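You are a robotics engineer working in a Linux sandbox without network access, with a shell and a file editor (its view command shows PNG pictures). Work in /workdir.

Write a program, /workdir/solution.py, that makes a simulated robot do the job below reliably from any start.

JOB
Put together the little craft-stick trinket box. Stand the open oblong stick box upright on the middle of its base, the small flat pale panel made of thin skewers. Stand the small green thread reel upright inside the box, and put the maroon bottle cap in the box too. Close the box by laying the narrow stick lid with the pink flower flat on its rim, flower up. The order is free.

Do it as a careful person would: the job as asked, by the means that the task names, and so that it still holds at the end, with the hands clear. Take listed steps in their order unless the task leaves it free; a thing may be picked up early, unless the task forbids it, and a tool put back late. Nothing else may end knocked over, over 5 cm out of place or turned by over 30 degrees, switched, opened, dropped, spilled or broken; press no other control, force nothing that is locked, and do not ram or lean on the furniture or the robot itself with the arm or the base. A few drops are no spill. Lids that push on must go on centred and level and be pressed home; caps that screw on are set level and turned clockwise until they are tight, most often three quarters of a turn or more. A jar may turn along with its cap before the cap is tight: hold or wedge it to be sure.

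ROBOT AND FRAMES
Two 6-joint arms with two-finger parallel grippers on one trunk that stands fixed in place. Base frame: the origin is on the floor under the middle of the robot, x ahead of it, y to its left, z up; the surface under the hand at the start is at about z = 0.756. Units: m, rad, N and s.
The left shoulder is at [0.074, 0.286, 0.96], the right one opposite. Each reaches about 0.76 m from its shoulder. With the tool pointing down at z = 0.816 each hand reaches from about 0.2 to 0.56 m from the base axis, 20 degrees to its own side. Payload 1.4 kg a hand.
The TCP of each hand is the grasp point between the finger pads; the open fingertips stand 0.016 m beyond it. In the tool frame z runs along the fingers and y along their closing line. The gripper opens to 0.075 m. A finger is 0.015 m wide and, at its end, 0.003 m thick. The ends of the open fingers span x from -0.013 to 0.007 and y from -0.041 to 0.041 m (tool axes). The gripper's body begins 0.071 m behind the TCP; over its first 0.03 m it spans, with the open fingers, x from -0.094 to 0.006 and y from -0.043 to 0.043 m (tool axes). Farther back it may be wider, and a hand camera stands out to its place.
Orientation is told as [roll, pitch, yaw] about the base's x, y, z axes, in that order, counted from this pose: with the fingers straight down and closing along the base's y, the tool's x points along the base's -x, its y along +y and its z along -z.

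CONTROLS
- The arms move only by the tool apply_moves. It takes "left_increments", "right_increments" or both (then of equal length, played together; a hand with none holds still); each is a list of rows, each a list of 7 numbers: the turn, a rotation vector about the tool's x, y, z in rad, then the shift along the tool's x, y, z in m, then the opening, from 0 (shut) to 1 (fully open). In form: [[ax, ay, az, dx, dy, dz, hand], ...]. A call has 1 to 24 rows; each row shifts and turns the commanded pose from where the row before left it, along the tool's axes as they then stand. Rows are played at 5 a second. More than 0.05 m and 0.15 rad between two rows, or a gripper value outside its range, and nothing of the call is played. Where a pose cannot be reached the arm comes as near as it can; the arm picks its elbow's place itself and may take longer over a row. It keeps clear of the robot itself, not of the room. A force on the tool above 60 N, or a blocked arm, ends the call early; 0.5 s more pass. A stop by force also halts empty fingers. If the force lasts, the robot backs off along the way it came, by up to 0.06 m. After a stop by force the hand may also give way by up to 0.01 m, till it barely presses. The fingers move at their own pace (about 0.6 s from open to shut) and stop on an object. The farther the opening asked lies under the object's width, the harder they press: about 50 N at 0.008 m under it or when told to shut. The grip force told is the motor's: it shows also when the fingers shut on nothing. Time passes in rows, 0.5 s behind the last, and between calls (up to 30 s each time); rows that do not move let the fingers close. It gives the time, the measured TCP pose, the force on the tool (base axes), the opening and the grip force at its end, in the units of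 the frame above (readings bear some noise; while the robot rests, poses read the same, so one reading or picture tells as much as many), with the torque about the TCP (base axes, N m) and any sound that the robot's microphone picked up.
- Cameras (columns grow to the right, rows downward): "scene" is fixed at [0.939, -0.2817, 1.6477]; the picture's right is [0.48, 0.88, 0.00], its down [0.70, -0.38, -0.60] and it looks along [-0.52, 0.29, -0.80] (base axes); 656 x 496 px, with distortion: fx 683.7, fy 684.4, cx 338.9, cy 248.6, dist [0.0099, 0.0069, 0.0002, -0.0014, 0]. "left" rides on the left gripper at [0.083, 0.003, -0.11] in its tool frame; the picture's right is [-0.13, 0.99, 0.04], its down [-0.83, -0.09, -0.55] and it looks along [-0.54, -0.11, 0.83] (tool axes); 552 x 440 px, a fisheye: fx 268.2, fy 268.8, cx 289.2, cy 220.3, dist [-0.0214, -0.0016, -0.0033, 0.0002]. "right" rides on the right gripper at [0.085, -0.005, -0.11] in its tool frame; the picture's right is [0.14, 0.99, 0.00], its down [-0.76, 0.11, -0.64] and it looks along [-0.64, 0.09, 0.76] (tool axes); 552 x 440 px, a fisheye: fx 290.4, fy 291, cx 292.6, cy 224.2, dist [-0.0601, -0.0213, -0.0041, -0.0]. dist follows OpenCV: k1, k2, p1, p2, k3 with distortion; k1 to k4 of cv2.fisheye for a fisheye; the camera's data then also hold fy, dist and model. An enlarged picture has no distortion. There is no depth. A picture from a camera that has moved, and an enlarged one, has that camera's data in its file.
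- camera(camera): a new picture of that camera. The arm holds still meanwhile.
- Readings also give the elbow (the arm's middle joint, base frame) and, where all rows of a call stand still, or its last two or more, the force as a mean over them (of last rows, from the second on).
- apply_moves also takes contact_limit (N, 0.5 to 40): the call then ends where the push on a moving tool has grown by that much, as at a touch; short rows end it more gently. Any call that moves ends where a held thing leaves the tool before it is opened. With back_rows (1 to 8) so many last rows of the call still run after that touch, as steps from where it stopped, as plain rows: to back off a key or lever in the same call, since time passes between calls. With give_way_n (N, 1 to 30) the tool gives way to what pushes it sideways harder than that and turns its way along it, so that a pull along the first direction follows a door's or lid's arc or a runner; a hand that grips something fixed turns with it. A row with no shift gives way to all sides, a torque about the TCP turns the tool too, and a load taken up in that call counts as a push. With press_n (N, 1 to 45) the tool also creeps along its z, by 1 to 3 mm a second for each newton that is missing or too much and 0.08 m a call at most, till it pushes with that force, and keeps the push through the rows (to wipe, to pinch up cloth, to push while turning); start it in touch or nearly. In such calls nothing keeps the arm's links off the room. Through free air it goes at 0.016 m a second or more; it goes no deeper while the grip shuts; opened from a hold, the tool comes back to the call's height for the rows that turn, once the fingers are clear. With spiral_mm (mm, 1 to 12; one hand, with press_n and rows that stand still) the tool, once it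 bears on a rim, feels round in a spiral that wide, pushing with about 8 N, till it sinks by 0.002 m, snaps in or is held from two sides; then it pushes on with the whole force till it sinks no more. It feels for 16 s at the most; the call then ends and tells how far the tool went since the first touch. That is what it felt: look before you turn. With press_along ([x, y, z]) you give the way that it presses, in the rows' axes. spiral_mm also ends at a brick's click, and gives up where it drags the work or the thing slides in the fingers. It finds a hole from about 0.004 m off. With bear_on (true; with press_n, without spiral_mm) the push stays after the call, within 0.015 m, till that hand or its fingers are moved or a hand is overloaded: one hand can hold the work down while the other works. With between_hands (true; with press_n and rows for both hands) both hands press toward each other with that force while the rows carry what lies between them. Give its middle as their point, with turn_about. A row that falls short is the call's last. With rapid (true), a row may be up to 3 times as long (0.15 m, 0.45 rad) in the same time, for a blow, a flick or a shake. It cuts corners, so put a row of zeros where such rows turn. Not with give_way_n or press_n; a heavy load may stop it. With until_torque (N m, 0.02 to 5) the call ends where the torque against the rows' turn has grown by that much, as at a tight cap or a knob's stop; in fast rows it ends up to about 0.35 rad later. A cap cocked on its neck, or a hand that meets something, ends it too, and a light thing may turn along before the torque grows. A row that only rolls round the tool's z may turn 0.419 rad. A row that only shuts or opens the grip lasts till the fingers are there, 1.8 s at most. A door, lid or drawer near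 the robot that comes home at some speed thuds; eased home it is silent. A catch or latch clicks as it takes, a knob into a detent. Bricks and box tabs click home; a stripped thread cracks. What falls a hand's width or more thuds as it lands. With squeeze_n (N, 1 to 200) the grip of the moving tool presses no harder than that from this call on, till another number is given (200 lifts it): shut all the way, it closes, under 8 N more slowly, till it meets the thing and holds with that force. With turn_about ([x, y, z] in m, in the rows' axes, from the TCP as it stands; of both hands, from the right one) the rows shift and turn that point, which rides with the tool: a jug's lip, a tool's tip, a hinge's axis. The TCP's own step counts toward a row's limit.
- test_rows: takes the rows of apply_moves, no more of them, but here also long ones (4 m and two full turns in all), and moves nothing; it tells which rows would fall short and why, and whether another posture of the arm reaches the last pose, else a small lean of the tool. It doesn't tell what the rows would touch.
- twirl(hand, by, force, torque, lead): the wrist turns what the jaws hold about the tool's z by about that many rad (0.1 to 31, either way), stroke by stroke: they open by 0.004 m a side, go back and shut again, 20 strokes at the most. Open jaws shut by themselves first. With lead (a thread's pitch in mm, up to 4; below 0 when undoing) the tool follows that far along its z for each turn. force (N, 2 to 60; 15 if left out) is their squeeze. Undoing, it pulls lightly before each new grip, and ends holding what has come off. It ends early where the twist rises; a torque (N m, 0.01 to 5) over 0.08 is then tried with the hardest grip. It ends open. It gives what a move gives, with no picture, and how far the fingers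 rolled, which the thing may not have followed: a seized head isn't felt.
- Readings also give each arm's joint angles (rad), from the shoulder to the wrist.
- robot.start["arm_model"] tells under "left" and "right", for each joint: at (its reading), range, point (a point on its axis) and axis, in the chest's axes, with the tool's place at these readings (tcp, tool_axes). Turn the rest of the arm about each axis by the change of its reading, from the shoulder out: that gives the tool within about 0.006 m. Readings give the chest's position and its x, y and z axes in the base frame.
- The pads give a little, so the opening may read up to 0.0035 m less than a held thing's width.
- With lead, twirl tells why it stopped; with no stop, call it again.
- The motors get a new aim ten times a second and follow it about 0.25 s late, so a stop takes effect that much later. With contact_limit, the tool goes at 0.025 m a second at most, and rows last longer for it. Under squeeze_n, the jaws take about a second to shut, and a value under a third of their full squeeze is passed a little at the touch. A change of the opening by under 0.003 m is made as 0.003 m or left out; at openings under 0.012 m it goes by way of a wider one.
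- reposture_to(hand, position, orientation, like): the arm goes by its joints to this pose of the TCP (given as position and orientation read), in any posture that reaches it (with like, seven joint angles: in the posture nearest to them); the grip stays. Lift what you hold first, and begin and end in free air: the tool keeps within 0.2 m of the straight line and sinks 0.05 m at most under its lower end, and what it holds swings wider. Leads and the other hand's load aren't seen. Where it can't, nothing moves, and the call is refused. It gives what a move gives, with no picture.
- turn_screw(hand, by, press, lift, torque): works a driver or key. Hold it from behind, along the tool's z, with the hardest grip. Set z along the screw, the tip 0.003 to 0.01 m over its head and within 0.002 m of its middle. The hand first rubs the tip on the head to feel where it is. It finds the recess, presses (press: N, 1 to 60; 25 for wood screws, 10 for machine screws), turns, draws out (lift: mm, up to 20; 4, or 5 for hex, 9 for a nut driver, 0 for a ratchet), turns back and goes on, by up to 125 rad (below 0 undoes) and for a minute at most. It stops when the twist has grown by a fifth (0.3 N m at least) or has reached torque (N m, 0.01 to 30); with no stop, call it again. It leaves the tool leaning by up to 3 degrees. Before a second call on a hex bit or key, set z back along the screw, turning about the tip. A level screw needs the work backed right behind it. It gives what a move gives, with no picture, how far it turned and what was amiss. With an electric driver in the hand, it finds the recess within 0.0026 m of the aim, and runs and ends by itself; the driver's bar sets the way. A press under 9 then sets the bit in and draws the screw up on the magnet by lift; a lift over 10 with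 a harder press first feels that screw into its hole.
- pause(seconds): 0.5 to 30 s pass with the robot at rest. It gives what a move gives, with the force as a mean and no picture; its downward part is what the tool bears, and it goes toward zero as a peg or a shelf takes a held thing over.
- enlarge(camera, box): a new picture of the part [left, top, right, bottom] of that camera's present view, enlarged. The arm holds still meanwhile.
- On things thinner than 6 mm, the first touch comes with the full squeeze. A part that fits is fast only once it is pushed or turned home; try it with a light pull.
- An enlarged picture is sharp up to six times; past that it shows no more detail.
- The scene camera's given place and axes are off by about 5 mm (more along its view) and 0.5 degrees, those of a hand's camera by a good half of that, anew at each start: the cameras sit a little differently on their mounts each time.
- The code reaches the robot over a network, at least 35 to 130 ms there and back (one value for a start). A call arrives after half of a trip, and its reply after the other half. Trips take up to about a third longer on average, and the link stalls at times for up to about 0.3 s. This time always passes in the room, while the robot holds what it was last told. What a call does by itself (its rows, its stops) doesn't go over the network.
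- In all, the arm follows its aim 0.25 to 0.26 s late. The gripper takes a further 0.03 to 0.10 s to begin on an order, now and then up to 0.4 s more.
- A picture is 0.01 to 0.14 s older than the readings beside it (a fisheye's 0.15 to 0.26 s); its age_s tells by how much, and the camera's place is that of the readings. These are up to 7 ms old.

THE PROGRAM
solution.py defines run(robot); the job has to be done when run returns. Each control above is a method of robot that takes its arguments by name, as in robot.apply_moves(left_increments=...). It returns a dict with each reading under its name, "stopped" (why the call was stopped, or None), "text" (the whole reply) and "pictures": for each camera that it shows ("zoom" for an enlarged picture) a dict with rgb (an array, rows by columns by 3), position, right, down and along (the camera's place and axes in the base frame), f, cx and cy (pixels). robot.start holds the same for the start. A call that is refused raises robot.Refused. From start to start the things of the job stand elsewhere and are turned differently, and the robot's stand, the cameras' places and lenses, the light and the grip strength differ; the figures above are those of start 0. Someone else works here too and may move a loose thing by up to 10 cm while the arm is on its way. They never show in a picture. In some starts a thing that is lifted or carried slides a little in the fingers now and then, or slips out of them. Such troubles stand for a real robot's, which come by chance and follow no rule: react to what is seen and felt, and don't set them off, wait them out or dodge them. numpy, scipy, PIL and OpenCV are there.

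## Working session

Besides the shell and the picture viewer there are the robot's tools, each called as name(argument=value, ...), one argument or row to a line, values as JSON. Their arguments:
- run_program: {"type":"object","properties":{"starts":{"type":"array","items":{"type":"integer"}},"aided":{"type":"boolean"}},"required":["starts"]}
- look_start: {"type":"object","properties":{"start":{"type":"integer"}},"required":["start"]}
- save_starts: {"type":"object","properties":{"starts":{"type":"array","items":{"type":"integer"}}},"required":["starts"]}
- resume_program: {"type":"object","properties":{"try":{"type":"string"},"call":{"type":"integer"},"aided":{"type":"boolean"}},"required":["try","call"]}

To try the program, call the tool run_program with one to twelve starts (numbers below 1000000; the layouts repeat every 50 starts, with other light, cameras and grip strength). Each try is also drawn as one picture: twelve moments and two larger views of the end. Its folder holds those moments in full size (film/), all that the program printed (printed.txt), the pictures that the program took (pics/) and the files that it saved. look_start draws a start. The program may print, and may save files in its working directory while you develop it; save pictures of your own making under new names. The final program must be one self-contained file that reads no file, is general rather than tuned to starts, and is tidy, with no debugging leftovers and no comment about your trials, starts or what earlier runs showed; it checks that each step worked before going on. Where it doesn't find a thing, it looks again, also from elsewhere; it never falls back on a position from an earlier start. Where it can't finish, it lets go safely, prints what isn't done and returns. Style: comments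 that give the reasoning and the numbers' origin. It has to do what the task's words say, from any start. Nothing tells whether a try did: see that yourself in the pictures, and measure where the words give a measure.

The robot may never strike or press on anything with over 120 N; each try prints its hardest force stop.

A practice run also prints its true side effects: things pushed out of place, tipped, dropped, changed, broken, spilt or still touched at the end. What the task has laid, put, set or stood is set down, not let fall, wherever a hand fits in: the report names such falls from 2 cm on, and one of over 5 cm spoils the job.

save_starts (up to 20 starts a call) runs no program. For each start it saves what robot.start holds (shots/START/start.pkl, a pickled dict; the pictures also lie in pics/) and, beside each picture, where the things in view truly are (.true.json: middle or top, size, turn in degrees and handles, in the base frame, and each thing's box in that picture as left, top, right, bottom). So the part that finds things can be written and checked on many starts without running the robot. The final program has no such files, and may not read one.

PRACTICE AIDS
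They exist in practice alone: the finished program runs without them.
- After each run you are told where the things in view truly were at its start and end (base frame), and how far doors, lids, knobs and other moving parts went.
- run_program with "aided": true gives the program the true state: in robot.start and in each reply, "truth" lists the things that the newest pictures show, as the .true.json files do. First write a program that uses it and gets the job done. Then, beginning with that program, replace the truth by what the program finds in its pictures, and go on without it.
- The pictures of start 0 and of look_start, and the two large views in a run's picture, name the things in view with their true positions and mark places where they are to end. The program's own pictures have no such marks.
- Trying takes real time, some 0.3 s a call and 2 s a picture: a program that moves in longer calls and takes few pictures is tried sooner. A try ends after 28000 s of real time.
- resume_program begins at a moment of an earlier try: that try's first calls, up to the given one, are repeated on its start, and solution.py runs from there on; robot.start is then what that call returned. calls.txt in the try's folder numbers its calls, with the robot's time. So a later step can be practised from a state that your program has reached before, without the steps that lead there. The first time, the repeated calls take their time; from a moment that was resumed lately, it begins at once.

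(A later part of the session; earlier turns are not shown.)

```bash
cd /workdir && cat src/e_plan.py src/f_job.py
```

```text
# ---------------------------------------------------------------- the table

class Ground:
    """How high things stand on the table, from one scene picture. What is not paper is taken as
    an obstacle: narrow ones are low, like the peg; wide ones reach as high as the picture allows."""

    CELL, CORNER, SHAPE = 4 * MM, np.array([0.25, -0.7]), (160, 350)

    def __init__(self, picture, places):
        self.places, self.level, self.cache = dict(places), TABLE_LEVEL, {}
        grid = np.dstack([np.indices(self.SHAPE).transpose(1, 2, 0) * self.CELL + self.CORNER,
                          np.full(self.SHAPE, self.level)])

        def covered(height):
            pixels = picture.project(apply(inv(picture.pose), grid + UP * height))
            return ~picture.shows(pixels, 0) | (sample(picture.maps["paper"], pixels) < 0.5)

        foot = covered(0)
        for thing, place in places.items():
            for faces in thing.solids:
                foot &= ~hidden(apply(inv(place), picture.pose[:3, 3]), apply(inv(place), grid), faces, 8 * MM)
        narrow, wide = (cv2.morphologyEx(foot.astype(np.uint8), cv2.MORPH_OPEN, disc) > 0
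                        for disc in (np.ones((2, 2)), self.disc(14 * MM)))
        # What shows before a good stretch of paper has begun is the floor, not something on the table.
        wide &= np.cumsum(~foot, axis=0) * self.CELL > 0.15
        self.clutter = np.where(narrow, 15 * MM, 0).astype(np.float32)
        for height in np.arange(20, 110, 10) * MM:
            self.clutter[wide] = height
            wide &= covered(height)

    def disc(self, radius):
        size = 2 * round(radius / self.CELL) + 1
        return cv2.getStructuringElement(cv2.MORPH_ELLIPSE, (size, size))

    def height_at(self, points, margin, without):
        """The highest obstacle within `margin` of each point."""
        if (margin, without) not in self.cache:
            heights = self.clutter.copy()
            for thing, place in self.places.items():
                for part in thing.body if thing not in without else ():
                    corners = apply(place, part)
                    cells = ((corners[:, :2] - self.CORNER) / self.CELL).round().astype(np.int32)
                    patch = cv2.fillConvexPoly(np.zeros_like(heights), cv2.convexHull(cells[:, ::-1].copy()), 1.0)
                    heights = np.maximum(heights, patch * np.float32(corners[:, 2].max() - self.level))
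            self.cache[margin, without] = cv2.dilate(heights, self.disc(margin))
        cells = ((points[..., :2] - self.CORNER) / self.CELL).round().astype(int).clip(0, np.array(self.SHAPE) - 1)
        return self.cache[margin, without][cells[..., 0], cells[..., 1]]

    def overlap(self, hands, points, margin, without):
        """How far the hand (`points`, tool axes) would have to rise to pass over all obstacles."""
        spots = points @ hands[..., :3, :3].swapaxes(-1, -2) + hands[..., None, :3, 3]
        heights = self.height_at(spots, margin, without)
        return np.where(heights > 0, heights + self.level - spots[..., 2], -1).max(-1)

    def free_spots(self, thing):
        """Places with room for the thing, with a cost for tight ones. They lie between the
        things of the job, which makes sure that they are on the table."""
        hull = cv2.convexHull(np.float32([place[:2, 3] for place in self.places.values()]))
        points = np.mgrid[0.3:0.7:0.02, -0.4:0.4:0.02].reshape(2, -1).T
        points = points[[cv2.pointPolygonTest(hull, tuple(point), True) > 0 for point in points]]
        spots = np.array([flat(*point, self.level, yaw) for point in points for yaw in TURNS]).reshape(-1, 4, 4)
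        cover = thing.footprint @ spots[:, :3, :3].swapaxes(1, 2) + spots[:, None, :3, 3]
        cost = sum(price * (self.height_at(cover, margin * MM, (thing,)).max(1) > 0)
                   for margin, price in ((12, NEVER), (20, 3), (28, 1), (44, 0.3)))
        return spots[cost < NEVER], cost[cost < NEVER]


# ---------------------------------------------------------------- ways to hold and to put each thing

TABLE_LEVEL = 0.76  # within 1 cm; the hands' cameras tell the rest
NEVER = 1000.0
TURNS = np.arange(0, 360, 15) * DEG
LEANS = np.arange(0, 51, 10) * DEG


class Grip:
    """The hand's pose in the thing's frame, the gap to come with, the width held, and a cost."""

    def __init__(self, point, yaw, lean, gap, width, cost):
        self.hand = hand_pose(np.array(point) * MM, yaw, lean)
        self.tip, self.gap, self.width = point[2] * MM, gap * MM, width * MM
        # The camera must stay 30 mm over the table; it sees less well the lower it gets.
        self.cost = cost + NEVER * (apply(self.hand, hand_points(0)[-5:])[:, 2].min() < 30 * MM) + 2 * ramp(lean, 0.3, 0.9) ** 2


def box_grips():
    """By one wall, with the fingertips clear of what is inside, or across the whole box."""
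    grips = []
    for a, b in sides(list((np.array(BOX_OUTSIDE) + BOX_INSIDE) / 2)):
        yaw, long = np.arctan2(*(b - a)[::-1]), np.linalg.norm(b - a) > 70
        for share in (0.3, 0.5, 0.7) if long else (0.5,):
            grips += [Grip((*(a + share * (b - a)), 33), yaw + back, lean, 24, 8.7, 0.5 + abs(share - 0.5))
                      for back in (0, np.pi) for lean in LEANS]
    return grips + [Grip((x, 0, 28), back, lean, 75, 64.6 + 0.115 * x, abs(x) / 50)
                    for x in (-25, 0) for back in (0, np.pi) for lean in LEANS]


def lid_grips():
    """By the plate's long edges, with the fingertips on the table and as near to the heavy end
    as the fingers can be without touching the flower, which begins at x = 12 and is 28 high."""
    grips = []
    for lean in LEANS:
        for yaw, spill in ((0, 7 + 28 * np.tan(max(42 * DEG - lean, 0))), (np.pi, 5 + 28 * np.tan(lean))):
            for x in {min(10 - spill, -4), -30}:
                grips.append(Grip((x, 0, 0), yaw, lean, 58, 40.3 + 0.11 * x, -x / 40 + 2 * lean))
    return grips


GRIPS = {
    BOX: box_grips(),
    LID: lid_grips(),
    # The box is too narrow for whole fingers, so these two are held by their top 6 to 8 mm:
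    # the reel from both sides, the cap by its wall.
    REEL: [Grip((0, 0, 12), 0, lean, 48, 32, 0) for lean in LEANS],
    CAP: [Grip((0, side * 16.5, 6), 0, lean, 16, 2.5, 0) for lean in LEANS for side in (-1, 1)],
}


class Goal:
    """Where a thing is to go: a choice of poses, with costs, in the frame of what it is put on."""

    def __init__(self, base, poses, costs=0.0):
        self.base, self.poses, self.costs = base, np.array(poses), np.zeros(len(poses)) + costs

    def costs_with(self, grips, gap):
        """Cost of each pose with each grip (hand poses), by the room left between fingers and rim."""
        cost = self.costs[:, None] + np.zeros(len(grips))
        if self.base is BOX and self.poses[0, 2, 3] < BOX_SEAT * MM / 2:
            hands = self.poses[:, None] @ grips
            points = finger_points(gap + 2 * MM, range(0, 48, 2)) @ hands[..., :3, :3].swapaxes(-1, -2) + hands[..., None, :3, 3]
            room = -(points @ BOX_WELL[:, :3].T + BOX_WELL[:, 3]).max(-1)
            room = np.where(points[..., 2] < BOX_TOP * MM, room, 1).min(-1)
            cost += 3 * ramp(room, 4 * MM, -2 * MM) ** 2 + 10 * ramp(room, -1 * MM, -8 * MM) + NEVER * (room < -8 * MM)
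        return cost


def in_box(x):
    return Goal(BOX, [flat(x * MM, 0, BOX_FLOOR * MM, yaw * DEG) for yaw in range(0, 360, 10)])


BOX_WELL = solid(prism(BOX_INSIDE, -100, 200))
# The box is 77 long inside: the cap (35) goes in the narrow end and the reel (32) in the wide one,
# where the fingers fit beside it. The box's feet only just fit on the panel and the lid only rests
# on the short rim sticks, so both go lengthwise; a few degrees off are allowed where reach is short.
GOALS = {
    CAP: in_box(-19),
    REEL: in_box(20),
    BOX: Goal(PANEL, [flat(0, 0, PANEL_TOP * MM, (end + off) * DEG) for end in (0, 180) for off in (0, -4, 4, -8, 8)],
              [0, 0.5, 0.5, 2, 2] * 2),
    LID: Goal(BOX, [flat(0, 0, BOX_SEAT * MM, (end + off) * DEG) for end in (0, 180) for off in (0, -4, 4)],
              [0, 1, 1, 0.5, 1.5, 1.5]),
}


# ---------------------------------------------------------------- choosing the next move

class Planner:
    """Chooses arm, grip and place by costs for stretch and for tight room. A thing that no one
    grip can take to its goal is first set down where another grip or the other hand can."""

    HANDLING = 2.5  # the cost of one more pick and put

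    def __init__(self, arms, ground, failures):
        self.arms, self.ground, self.failures = arms, ground, failures

    def stances(self, arm, places, grips, gap, without):
        """Cost of holding a thing at each of the places with each of the grips (hand poses)."""
        hands = places[..., None, :, :] @ grips
        cost = arm.strain(hands)
        able = cost < NEVER
        points = hand_points(gap)
        for margin, price in ((4, 10), (12, 2), (24, 0.5)):
            cost[able] += price * ramp(self.ground.overlap(hands[able], points, margin * MM, without), -6 * MM, 6 * MM)
        return cost

    def at(self, thing, places, goal=None):
        """Costs as [place, arm, grip] of holding the thing at the places or, given a goal, at its
        best pose on a base that stands at the places."""
        grips = GRIPS[thing]
        cost = np.zeros((len(places), len(self.arms), len(grips)))
        for gap, width in {(grip.gap, round(grip.width, 2) if goal else 0) for grip in grips}:
            some = [k for k, grip in enumerate(grips) if (grip.gap, round(grip.width, 2) if goal else 0) == (gap, width)]
            hands = np.array([grips[k].hand for k in some])
            for a, arm in enumerate(self.arms):
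                if goal is None:
                    cost[:, a, some] = self.stances(arm, places, hands, gap, (thing,))
                    continue
                extra = goal.costs_with(hands, grips[some[0]].width)
                for k, hand, own in zip(some, hands, extra.T):
                    best = np.argsort(own)[:12]
                    cost[:, a, k] = (self.stances(arm, places, goal.poses[best] @ hand, gap, (thing, goal.base)) + own[best]).min(1)
        return cost

    def source(self, thing):
        """The ways the thing may count as turned where it is, and the costs of taking it there."""
        place = self.ground.places[thing]
        places = np.array([place] if thing.spin else [flat(*place[:3, 3], yaw) for yaw in TURNS])
        cost = self.at(thing, places) + [grip.cost for grip in GRIPS[thing]] + self.HANDLING
        for (a, k), count in self.failures.get(thing, {}).items():
            cost[:, a, k] += 1.5 * count
        return places, cost

    def target(self, thing):
        return self.at(thing, self.ground.places[GOALS[thing].base][None], GOALS[thing])[0]

    def stopovers(self, thing, start):
        """Free spots with their [spot, arm, grip] costs of getting there and of leaving again."""
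        spots, tight = self.ground.free_spots(thing)
        stance = self.at(thing, spots)
        if not thing.spin:
            same = (np.abs(spots[:, None, :2, 3] - spots[:, :2, 3]) < MM).all(-1)
            leave = np.array([stance[row].min(0) for row in same]).reshape(stance.shape)
        else:
            leave = stance
        return spots, start + stance + tight[:, None, None], leave + [grip.cost for grip in GRIPS[thing]] + self.HANDLING

    def move(self, thing):
        """The best move toward the thing's goal, as (cost, thing, arm, grip, place taken from, goal)."""
        places, source = self.source(thing)
        start, end = source.min(0), self.target(thing)
        options = [((start + end).min(), start + end, GOALS[thing])]
        if options[0][0] > 2 * self.HANDLING + start.min():
            spots, there, leave = self.stopovers(thing, start)
            totals = there.min((1, 2), initial=NEVER) + (leave + end).min((1, 2), initial=NEVER)
            options += [(totals[s], there[s], Goal(None, spots[s:s + 1])) for s in np.argsort(totals)[:1]]
        return self.choose(thing, places, source, options)

    def choose(self, thing, places, source, options):
        total, costs, goal = min(options, key=lambda option: option[0])
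        a, k = np.unravel_index(costs.argmin(), costs.shape)
        return total, thing, a, k, places[source[:, a, k].argmin()], goal

    def move_to_fill(self, things):
        """The next move toward having these things in the box. Fingers fit in it only at a few
        angles, so the box is first taken to wherever filling it and going on is easiest."""
        def filling(boxes):
            total = 0
            for thing in things:
                start, end = self.source(thing)[1].min(0), self.at(thing, boxes, GOALS[thing])
                total += np.minimum((start + end).min((1, 2)), start.min() + 2 * self.HANDLING + end.min((1, 2)))
            return total

        def onward(leave):
            return np.minimum((leave + end).min((1, 2)), leave.min((1, 2)) + 2 * self.HANDLING + end.min())

        places, source = self.source(BOX)
        end, panel = self.target(BOX), self.ground.places[PANEL]
        on_panel = stands_on(places[0], panel)
        stay = filling(places)[0] + (0 if on_panel else onward(source)[0])
        options = [(NEVER, source[0], None)]
        if stay > (len(things) + 1) * self.HANDLING:
            spots, there, leave = self.stopovers(BOX, source[0])
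            totals = there.min((1, 2), initial=NEVER) + filling(spots) + onward(leave)
            options += [(totals[s], there[s], Goal(None, spots[s:s + 1])) for s in np.argsort(totals)[:1]]
            for seat, extra in zip(GOALS[BOX].poses, GOALS[BOX].costs):
                there = source[0] + self.at(BOX, panel[None], Goal(PANEL, [seat], extra))[0]
                options.append((there.min() + filling((panel @ seat)[None])[0], there, Goal(PANEL, [seat])))
        best = self.choose(BOX, places, source, options)
        note("fill plan: stay", round(stay, 1), "move", [round(o[0], 1) for o in options[1:]])
        return best if best[0] < stay - 1 else self.move(things[0])


def stands_on(box, panel):
    """The box's feet are all on the panel while it is within 9 mm of the middle and 11 degrees of lengthwise."""
    return apart(box, panel) < 9 * MM and abs(wrap(yaw_of(box) - yaw_of(panel), np.pi)) < 11 * DEG


# ---------------------------------------------------------------- the job

GOOD_FIT = 0.5  # share of an outline on edges; the right thing gives 0.7 or more, a wrong one under 0.4
SQUEEZE = {BOX: 25, LID: 25, REEL: 15, CAP: 12}


def level_doubt(across, upward, tilt, thing, yaw=6 * DEG):
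    doubt = spread(across, across, upward, 0, 0, yaw if thing.spin else 1e-4)
    doubt[3:5, 3:5] = tilt
    return doubt


def recognise(camera, view, thing, guesses, doubt, blockers=(), margin=15 * MM):
    """The first of the guesses at which an enlarged picture shows the thing, as (pose, covariance)."""
    for guess in guesses:
        picture = camera.close_up(apply(view @ guess, thing.corners), margin)
        place, after, share = fit(picture, thing.outline, view, guess, doubt, blockers)
        note("  fit", camera.name, thing.name, round(share, 2), step_to(guess, place) / np.repeat([MM, DEG], 3), picture=picture, items=[(thing.outline, view @ place)], blockers=blockers)
        if share > GOOD_FIT and abs(place[2, 3] - guess[2, 3]) < 3.5 * np.sqrt(doubt[2, 2]):
            return place, after
    return None, None


class Job:
    def __init__(self, robot):
        self.arms = [Arm(robot, "left"), Arm(robot, "right")]
        self.scene = Camera(robot, "scene")
        self.places, self.inside, self.failures = {}, set(), {}
        self.closed = False

    # -- the view from the scene camera

    def park(self, arm):
        """Beside its shoulder the arm is out of the other's way and of the scene camera's view."""
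        yaw = np.sign(arm.shoulder[1]) * 65 * DEG
        goal = hand_pose(arm.shoulder + turn(UP * yaw) @ [0.29, 0, 0], yaw, 0)
        if np.linalg.norm(arm.read[:3, 3] - goal[:3, 3]) > 0.03:
            path = arm.route(arm.tool, goal, 35 * MM)
            rise = np.minimum(np.arange(len(path)) * 30 * MM, goal[2, 3] - arm.tool[2, 3])
            arm.glide([arm.within_reach(raised(T, max(0, arm.tool[2, 3] + up - T[2, 3]))) for T, up in zip(path, rise)])

    def survey(self):
        for arm in self.arms:
            self.park(arm)
        picture = self.scene.whole()
        view, places = inv(picture.pose), {}
        for thing in (BOX, LID, PANEL, REEL, CAP):
            if thing in self.inside or (thing is LID and self.closed):
                continue
            blockers = [(view @ place, faces) for other, place in places.items() for faces in other.solids]
            table = flat(0.52, 0, TABLE_LEVEL)
            guesses = [table @ place for _, place in search(picture, thing, view @ table, (0.28, 0.52), thing.yaws)]
            guesses = [guess for guess in guesses if all(apart(guess, place) > 45 * MM for place in places.values())]
            if thing is PANEL and PANEL in self.places:
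                guesses = [self.places[PANEL]] + guesses
            place, _ = recognise(self.scene, view, thing, guesses, level_doubt(0.01, 0.01, spread(DEG / 2, DEG / 2), thing), blockers)
            if place is None:
                raise Trouble(f"the {thing.name} is not to be seen")
            places[thing] = self.on_level(picture.pose[:3, 3], place, TABLE_LEVEL + PANEL_TOP * MM * (thing is BOX and self.seated))
        self.places, self.ground = places, Ground(picture, places)

    seated = False

    @staticmethod
    def on_level(eye, place, level):
        """From afar a thing's distance is unsure, so it is put where its ray meets the level it stands on."""
        ray = place[:3, 3] - eye
        return flat(*(eye + ray * (level - eye[2]) / ray[2]), yaw_of(place))

    # -- the view from a hand

    def look(self, arm, thing, guess, first=False, needed=True):
        """Where a thing that lies level near the guess is for this arm. A first look searches
        12 cm round, since things get moved, and at three levels, since the arm's height is unsure."""
        view, blockers = arm.view @ inv(arm.tool), arm.blockers()
        doubt = level_doubt(0.008, 0.008 if first else 0.004, arm.tilt_doubt(), thing)
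        place, after = (None, None) if first else recognise(arm.camera, view, thing, [guess], doubt, blockers)
        if place is None and not needed:
            return None
        if place is None:
            picture, found = arm.camera.whole(), []
            for level in (-12 * MM, 0, 12 * MM) if first else (0,):
                plane = raised(guess, level)
                found += [(score - 2 * apart(spot, pose()), plane @ spot)
                          for score, spot in search(picture, thing, view @ plane, (0.12, 0.12), thing.yaws, blockers, count=2)]
            note("  search", thing.name, [(round(float(s), 2), (step_to(guess, g)[:3] / MM).round().tolist()) for s, g in sorted(found, key=lambda f: -f[0])[:3]], picture=picture)
            guesses = [guess for _, guess in sorted(found, key=lambda f: -f[0])[:4]]
            place, after = recognise(arm.camera, view, thing, guesses, doubt, blockers)
        if place is None:
            raise Trouble(f"the {thing.name} is not where it was")
        in_hand = inv(arm.tool) @ place
        if thing in (BOX, LID, REEL):
            arm.learn_tilt(turn_of(place[:3, :3] @ turn(-UP * yaw_of(place)))[:2], after[3:5, 3:5])
        place = levelled(arm.tool @ in_hand)
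        if thing is PANEL and abs(wrap(yaw_of(place) - yaw_of(guess))) > np.pi / 2:
            place = place @ flat(0, 0, 0, np.pi)
        note("look", thing.name, truth=(arm, thing, place))
        return place if thing.spin else flat(*place[:3, 3], yaw_of(guess))

    def first_look(self, arm, thing, place):
        guess = pose(place[:3, 3] + arm.bias, place[:3, :3])
        seen = self.look(arm, thing, guess, first=True)
        if apart(seen, guess) > 35 * MM or abs(wrap(yaw_of(seen) - yaw_of(guess))) > 12 * DEG:
            raise Trouble(f"the {thing.name} has been moved")
        arm.bias = seen[:3, 3] - place[:3, 3]
        return seen

    def check_hold(self, arm):
        """Makes sure that the thing is still in the fingers, and finds how it sits there now."""
        thing = arm.load
        if arm.gap < arm.hold_gap - min(6 * MM, 0.6 * arm.hold_gap):
            arm.load = None
            raise Trouble(f"the {thing.name} slipped out")
        doubt = spread(4 * MM, 1.5 * MM, 4 * MM, 2 * DEG, 5 * DEG, 2 * DEG)
        place, _ = recognise(arm.camera, arm.view, thing, [arm.held], doubt, arm.blockers(with_load=False))
        if place is not None:
            arm.held = place
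        note("hold", thing.name, round(arm.gap / MM, 1), truth=(arm, thing, arm.tool @ arm.held))

    # -- moving about

    def travel(self, arm, goal, without, land=True):
        """Takes the hand to the goal, passing over what stands in between; a load stays as low as it can."""
        path = arm.route(arm.tool, goal, 10 * MM)
        points = hand_points(arm.gap)
        if arm.load:
            points = np.vstack([points, apply(arm.held, arm.load.footprint)])
        hands = np.array(path)
        hands[:, :3, 3] -= arm.bias
        need = (self.ground.overlap(hands, points, 16 * MM, without) + 12 * MM).clip(0)
        steps = np.arange(len(path))
        lift = (need - 6 * MM * np.abs(steps[:, None] - steps)).max(1)
        stride = 2 if arm.load else 3
        path = [arm.within_reach(raised(T, up)) for T, up in zip(path, lift)]
        arm.glide(path[:-1:stride] + path[-1:] + [arm.within_reach(goal)] * land)

    def lower(self, arm, thing, seen, hand, end, tight, tolerance):
        """Lowers the hand to `end` over its pose `hand` on a thing, in steps that also correct
        what the camera shows to be off. Below the height `tight` it goes on only while it is
        lined up within the tolerance. An end below zero means: until it touches."""
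        blind = 0
        for count in range(40):
            miss = step_to(arm.tool, seen @ hand)
            height = -miss[2]
            off = max(np.linalg.norm(miss[:2]), np.linalg.norm(miss[3:]) / 15) / tolerance
            note("  miss", miss / np.repeat([MM, DEG], 3), "press", round(arm.pressure() / MM, 1), "lead", arm.lead() * 1e3)
            if arm.pressure() > 4.5 * MM and height < tight or height < end + 0.8 * MM and (off < 1.5 or end < 0 or count > 25):
                return seen, height
            if height > tight + 6 * MM:
                to = max(tight + 3 * MM, height - 20 * MM)
            elif off < 1 + count / 20:
                to = max(end, height - (6 if height > 7 * MM else 3) * MM)
            else:
                to = max(end, height - 0.5 * MM, tight * (height > tight - 2 * MM))
            arm.correct(arm.within_reach(raised(seen @ hand, to)))
            if thing and blind < 2:
                fresh = self.look(arm, thing, seen, needed=height > tight + 6 * MM)
                seen, blind = (seen, blind + 1) if fresh is None else (fresh, 0)
        raise Trouble("the hand does not get lined up")

    def pick(self, arm, thing, grip, place):
        arm.opening = 1.0 if not arm.calibrated else grip.gap / FULL_GAP
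        hand = pose(arm.bias) @ place @ grip.hand
        self.travel(arm, raised(hand, 70 * MM - grip.tip), ())
        if not arm.calibrated:
            arm.calibrate()
        seen = self.first_look(arm, thing, place)
        if arm.margins(seen @ grip.hand)[0] < 2 * MM:
            raise Trouble(f"the {thing.name} is farther off than it seemed")
        arm.set_gap(grip.gap, squeeze_n=SQUEEZE[thing])
        tight = 5 * MM + (5 * MM if thing is LID else thing.height - grip.tip)
        seen, height = self.lower(arm, thing, seen, grip.hand, -5 * MM if thing is LID else 0, tight, 2 * MM)
        note("  at grip", step_to(arm.tool, seen @ grip.hand) / np.repeat([MM, DEG], 3))
        arm.set_gap(0)
        arm.set_gap(0)
        note("  gap", arm.gap / MM, "expected", grip.width / MM)
        held = inv(arm.tool) @ seen
        held[1, 3] = inv(grip.hand)[1, 3]
        arm.load, arm.held, arm.hold_gap = thing, held, arm.gap
        arm.glide([arm.within_reach(raised(arm.tool, up * MM)) for up in (3, 9, 18)])
        self.check_hold(arm)

    def best_pose(self, arm, goal, base):
        """The goal's pose that is best for the way in which the thing is held."""
        grip = inv(arm.held)[None]
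        cost = Planner([arm], self.ground, {}).stances(arm, base @ goal.poses, grip, arm.gap + 6 * MM, (arm.load, goal.base))
        cost += goal.costs_with(grip, arm.gap)
        if cost.min() >= NEVER:
            raise Trouble(f"the {arm.load.name} cannot be put there with this grip")
        return goal.poses[cost.argmin()]

    def put(self, arm, goal):
        thing, base = arm.load, goal.base
        place = self.places[base] if base else pose()
        seat = self.best_pose(arm, goal, place)
        seen = pose(arm.bias) @ place
        over = 10 * MM + (base.height - seat[2, 3] if base else 5 * MM)
        if base:
            # Stop short of the base, where the load does not hide it.
            path = arm.route(arm.tool, seen @ seat @ inv(arm.held), 10 * MM)
            clear = [T for T in path if apart(T @ arm.held, seen) > base.radius + thing.radius + 20 * MM]
            stop = clear[-1] if clear else path[0]
            self.travel(arm, raised(stop, seen[2, 3] + 20 * MM - (stop @ arm.held)[2, 3]), (thing,), land=False)
            self.check_hold(arm)
            seen = self.first_look(arm, base, place)
            seat = self.best_pose(arm, goal, pose(-arm.bias) @ seen)
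        self.travel(arm, raised(seen @ seat @ inv(arm.held), over), (thing,))
        self.check_hold(arm)
        seen, height = self.lower(arm, base, seen, seat @ inv(arm.held), -8 * MM, over - 6 * MM, (1.2 if base is BOX else 2.5) * MM)
        note("  at seat", step_to(arm.tool, seen @ seat @ inv(arm.held)) / np.repeat([MM, DEG], 3), truth=(arm, thing, arm.tool @ arm.held))
        self.let_go(arm, over)

    def let_go(self, arm, over):
        arm.set_gap(arm.gap + (4 if arm.load is REEL else 8) * MM)
        arm.load, start = None, arm.tool
        for up in np.arange(4 * MM, over + 5 * MM, 8 * MM):
            arm.correct(arm.within_reach(raised(start, up)))
        arm.glide([arm.within_reach(raised(start, over + 25 * MM))])

    def step(self):
        self.survey()
        self.seated = stands_on(self.places[BOX], self.places[PANEL])
        planner, missing = Planner(self.arms, self.ground, self.failures), [t for t in (CAP, REEL) if t not in self.inside]
        if not missing and self.seated and self.closed:
            return True
        cost, thing, a, k, place, goal = planner.move_to_fill(missing) if missing else planner.move(LID if self.seated else BOX)
        note("MOVE", thing.name, "to", goal.base.name if goal.base else goal.poses[0][:2, 3] * 100, self.arms[a].side, "lean", round((np.pi - tilt_of(GRIPS[thing][k].hand)) / DEG), "gap", GRIPS[thing][k].gap, "cost", round(cost, 1), GRIPS[thing][k].hand[:3, 3] / MM)
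        if cost >= NEVER:
            raise SystemExit
        self.pick(self.arms[a], thing, GRIPS[thing][k], place)
        self.put(self.arms[a], goal)
        self.seated = self.seated or goal.base is PANEL
        if goal.base is BOX:
            self.closed = thing is LID
            self.inside |= {thing} - {LID}


def run(robot):
    job = Job(robot)
    for _ in range(8):
        try:
            if job.step():
                break
        except Trouble as trouble:
            print(trouble)
            if any(arm.load for arm in job.arms):
                break
```

```bash
cd /workdir && cat dev/dbg.py dev/wrap.py dev/build.sh dev/show.py dev/lib.py dev/t8.py; ls runs/011_start7 | head -20; grep -v "fit \|search" runs/011_start8/log.txt | cut -c1-220
```

```text
np.set_printoptions(linewidth=200,suppress=True,precision=1)
TN={'stick box':('box',flat(.0016,-.0022,0,3*DEG)),'skewer panel':('panel',flat(-.0006,0,0,86.5*DEG)),'flower lid':('lid',flat(-.001,-.003,0,-6*DEG)),'green thread reel':('reel',np.eye(4)),'maroon bottle cap':('cap',np.eye(4)),'clamping peg':('peg',np.eye(4))}
def truths(L):
    return {TN[t['name']][0]:flat(*t['centre'][:2],t['foot_top_z'][0],t['yaw']*DEG)@TN[t['name']][1] for t in L if 'centre' in t and t['name'] in TN}
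def overlay(pic,items,blockers=(),im=None):
    im=pic.data['rgb'].copy() if im is None else im
    for outline,M in items:
        e=Edges(pic,outline,M,1.2*MM,blockers);r=e.misfit(M)
        for p,o,w,rr in zip(pic.project(apply(M,e.points)),e.visible,e.weight,r):
            if o: cv2.circle(im,tuple(int(v) for v in p*8),12,(0,0,255) if w>0.5 and abs(rr)<max(0.6*MM,e.pixel) else (255,0,0),-1,cv2.LINE_AA,3)
    return im
def sheet(ims,path,cols=4,size=(480,480)):
    ims=[cv2.resize(i,size,interpolation=cv2.INTER_AREA) for i in ims];ims+=[ims[0]*0]*(-len(ims)%cols)
    cv2.imwrite(path,np.vstack([np.hstack(ims[i:i+cols]) for i in range(0,len(ims),cols)])[...,::-1])
def note(*a,**k):
    if not os.environ.get('QUIET'): print(*a)
import pickle,os,json,time
LOG=dict(n=0,truth={},calls=0,ims=[],robot=None,clock=0,lines=[])
def note(*a,picture=None,items=(),blockers=(),truth=None):
    s=' '.join(str(x) for x in a)
    if picture is not None:
        LOG['n']+=1;s+=f' #{LOG["n"]}'
        cv2.imwrite(f'v{LOG["n"]:03d}.jpg',overlay(picture,items,blockers)[...,::-1])
    if truth is not None and truth[1].name in LOG['truth']:
        arm,th,P=truth;t=LOG['truth'][th.name];s+=f' | true {t[:3,3]*1e3} yaw {yaw_of(t)/DEG:.0f} tilt {LOG.get("tilt",{}).get(th.name)} err {(P[:3,3]-t[:3,3])*1e3} esttilt {tilt_of(P)/DEG:.1f}'
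    LOG['lines'].append(f'[{LOG["calls"]} {LOG["clock"]:.0f}s] '+s)
class Spy:
    def __init__(s,robot): s.r=robot;s.start=robot.start;s.Refused=robot.Refused;s.see(robot.start)
    def see(s,r):
        if r.get('truth'):
            LOG['truth'].update(truths(r['truth']));LOG.setdefault('tilt',{}).update({TN[t['name']][0]:t.get('tilt') for t in r['truth'] if t['name'] in TN and 'centre' in t})
        LOG['clock']=r.get('clock',LOG['clock'])
    def __getattr__(s,name):
        def call(**k):
            r=getattr(s.r,name)(**k);LOG['calls']+=1;s.see(r)
            if name=='apply_moves' and ('short' in r['text'] or r['stopped'] or 'sound' in r['text'].lower()): note('TEXT',r['text'].split('\n')[0][:300],[l for l in r['text'].split('\n') if 'sound' in l.lower()])
            return r
        return call
_run=run
_print=print
def print(*a): note('PRINT',*a);_print(*a)
def run(robot):
    try: _run(Spy(robot))
    except SystemExit: note('EXIT')
    finally: open('log.txt','w').write('\n'.join(LOG['lines'])+'\n')
#!/bin/bash
cd /workdir
cat src/[a-y]_*.py > solution.py
if [ "$1" = final ]; then sed -i '/^ *note(/d' solution.py; else cat dev/dbg.py $1 dev/wrap.py >> solution.py; fi
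python -m py_compile solution.py
import sys,cv2,numpy as np,glob
d=glob.glob(f'/workdir/runs/{sys.argv[1]}*')[0];ims=[cv2.resize(cv2.imread(f'{d}/v{int(n):03d}.jpg'),(440,440),interpolation=cv2.INTER_AREA) for n in sys.argv[2:]]
for im,n in zip(ims,sys.argv[2:]): cv2.putText(im,n,(5,18),0,0.6,(0,255,255),2)
c=min(4,len(ims));ims+=[ims[0]*0]*(-len(ims)%c)
cv2.imwrite('/workdir/dev/a.png',np.vstack([np.hstack(ims[i:i+c]) for i in range(0,len(ims),c)]))
import glob,pickle,json,time,sys,os
for _f in sorted(glob.glob('/workdir/src/[a-y]_*.py')): exec(compile(open(_f).read(),_f,'exec'))
exec(open('/workdir/dev/dbg.py').read())
exec(open('/workdir/dev/lib.py').read())
ims=[]
for s in map(int,sys.argv[1:]):
    class R: start=pickle.load(open(f'shots/{s}/start.pkl','rb'))
    pic=Picture(R.start['pictures']['scene']);places={}
    T=truths(json.load(open(f'shots/{s}/pics/000_scene.true.json'))['things'])
    for th in THINGS:
        plane=flat(*T[th.name][:2,3],0.76);places[th]=plane@search(pic,th,inv(pic.pose)@plane,(0.03,0.03),th.yaws)[0][1]
    arms=[Arm(R,'left'),Arm(R,'right')];t0=time.time();g=Ground(pic,places);done=set();out=f'{s:2d}'
    im=np.clip(g.height_at(np.dstack(np.indices(g.SHAPE))*g.CELL+g.CORNER,0.0,())*4000,0,255).astype(np.uint8);im=np.dstack([im]*3)
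    for it in range(9):
        g.cache={};P=Planner(arms,g,{});miss=[t for t in (CAP,REEL) if t not in done]
        m=P.move_to_fill(miss) if miss else P.move(BOX) if not stands_on(g.places[BOX],g.places[PANEL]) else P.move(LID)
        total,th,a,k,src,goal=m;gr=GRIPS[th][k];lean=(np.pi-tilt_of(gr.hand))/DEG
        base=g.places[goal.base] if goal.base else np.eye(4)
        c=P.stances(arms[a],base@goal.poses,gr.hand[None],gr.gap,(th,goal.base))[:,0]+goal.costs_with(gr.hand[None],gr.width)[:,0]
        dst=base@goal.poses[c.argmin()];c0=P.stances(arms[a],src[None],gr.hand[None],gr.gap,(th,))[0,0]
        out+=f' | {th.name}>{goal.base.name if goal.base else "spot"} {"LR"[a]}{lean:.0f}{"o" if gr.gap>0.07 else ""} {c0:.1f}+{c.min():.1f}'
        if total>=NEVER: out+=' IMPOSSIBLE';break
        if not goal.base: cv2.polylines(im,[cv2.convexHull(((apply(dst,th.corners)[:,:2]-g.CORNER)/g.CELL)[:,::-1].astype(np.int32))],True,(255,0,0))
        if goal.base is BOX: done.add(th);del g.places[th]
        else: g.places[th]=dst
        if LID in done: break
    print(out,round(time.time()-t0),flush=True);ims.append(im[::-1,::-1][:,40:-40])
sheet(ims,'dev/a.png',5,(378,224))
calls.txt
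film
film.png
log.txt
pics
printed.txt
solution.py
v001.jpg
v002.jpg
v003.jpg
v004.jpg
v005.jpg
v006.jpg
v007.jpg
v008.jpg
v009.jpg
v010.jpg
v011.jpg
v012.jpg
v013.jpg
[8 7s] fill plan: stay 10.4 move [np.float64(11.2), np.float64(8.8), np.float64(9.3), np.float64(9.3), np.float64(10.8), np.float64(10.8), np.float64(1007.9), np.float64(1008.4), np.float64(1008.4), np.float64(1009.9), n
[8 7s] MOVE box to panel left lean 30 gap 0.075 cost 8.8 [-6.3  0.  45.4]
[11 19s] calibrate left [-1.9  0.7 -2.9] 0.5520833333333334 #6
[13 19s] look box | true [493.9 -33.  758. ] yaw 11 tilt 0 err [ 0.3 -2.1 -1.1] esttilt 0.0
[13 19s] PRINT the box has been moved
[21 27s] fill plan: stay 10.4 move [np.float64(11.2), np.float64(8.8), np.float64(9.3), np.float64(9.3), np.float64(10.8), np.float64(10.8), np.float64(1007.9), np.float64(1008.4), np.float64(1008.4), np.float64(1009.9),
[21 27s] MOVE box to panel left lean 30 gap 0.075 cost 8.8 [-6.3  0.  45.4]
[24 40s] calibrate left [-2.   0.7 -3. ] 0.625 #14
[26 40s] look box | true [493.9 -33.  758. ] yaw 11 tilt 0 err [-5.8 -3.5  4.1] esttilt 0.0
[27 42s]   miss [  2.9  -7.5 -41.1  -0.3   0.5   1.9] press -0.0 lead [ 0.6 12.4  1.8 -0.3 -6.9 -0.7]
[29 43s] look box | true [493.9 -33.  758. ] yaw 11 tilt 0 err [-5.6 -2.7  2.5] esttilt 0.0
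[29 43s]   miss [ -0.6   0.2 -29.1  -0.7  -0.    0.4] press 0.7 lead [ -3.5  13.3   4.1  -3.4  -6.4 -10. ]
[31 44s] look box | true [493.9 -33.  758. ] yaw 11 tilt 0 err [-4.5 -0.1  2.1] esttilt 0.0
[31 44s]   miss [  1.1   1.1 -20.4  -1.3  -0.4  -0.2] press -2.5 lead [  0.5 -21.6  11.3  -8.1   5.5  -1.5]
[33 45s] look box | true [493.9 -33.  758. ] yaw 11 tilt 0 err [-3.8  1.1  2.2] esttilt 0.0
[33 45s]   miss [  2.    2.7 -18.4  -0.5   0.2  -0.2] press -0.0 lead [ 3.6 -6.5 -1.6 -2.4  3.8  4.5]
[35 46s] look box | true [493.9 -33.  758. ] yaw 11 tilt 0 err [-3.4  1.3  2.7] esttilt 0.0
[35 46s]   miss [  1.2   0.7 -15.7  -1.   -0.   -0.2] press 0.0 lead [  6.7 -10.6   2.9  -3.7   9.3  12.7]
[37 47s] look box | true [493.9 -33.  758. ] yaw 11 tilt 0 err [-4.1  0.8  1.9] esttilt 0.0
[37 47s]   miss [ -1.7   0.4 -13.1  -0.4  -0.2   0.2] press 2.1 lead [ 5.4 -9.6 10.8 -6.8  3.8  4.5]
[39 48s] look box | true [493.9 -33.  758. ] yaw 11 tilt 0 err [-4.9 -0.7  3.1] esttilt 0.0
[39 48s]   miss [ 0.9 -1.2 -3.  -0.9 -0.4  0.4] press 0.6 lead [  0.2 -15.6  11.6  -8.9   4.    2.7]
[41 49s] look box | true [493.9 -33.  758. ] yaw 11 tilt 0 err [-4.9 -0.4  2.7] esttilt 0.0
[41 49s]   miss [ 0.8  0.1 -0.1 -0.4 -0.1  0.1] press 0.5 lead [  0.2 -16.3  13.3 -13.4   1.4  -1.5]
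[41 49s]   at grip [ 0.8  0.1 -0.1 -0.4 -0.1  0.1]
[43 52s]   gap 64.69999999999999 expected 64.6
[45 53s] hold box 64.7 | true [490.9 -29.  770. ] yaw 11 tilt 1 err [-4.6 -1.   4.3] esttilt 0.4
[47 54s] hold box 64.7 | true [489.9 -28.  778. ] yaw 11 tilt 1 err [-5.3 -0.4  3.7] esttilt 0.8
[49 54s] look panel | true [499.9  82.6 758. ] yaw 6 tilt 0 err [-8.5  4.3 -0.8] esttilt 0.0
[50 58s] TEXT clock: 57.6 []
[50 58s] PRINT the left arm stopped: stopped in row 6 (left hand): the held thing left the tool; the commanded pose is now the measured one
```

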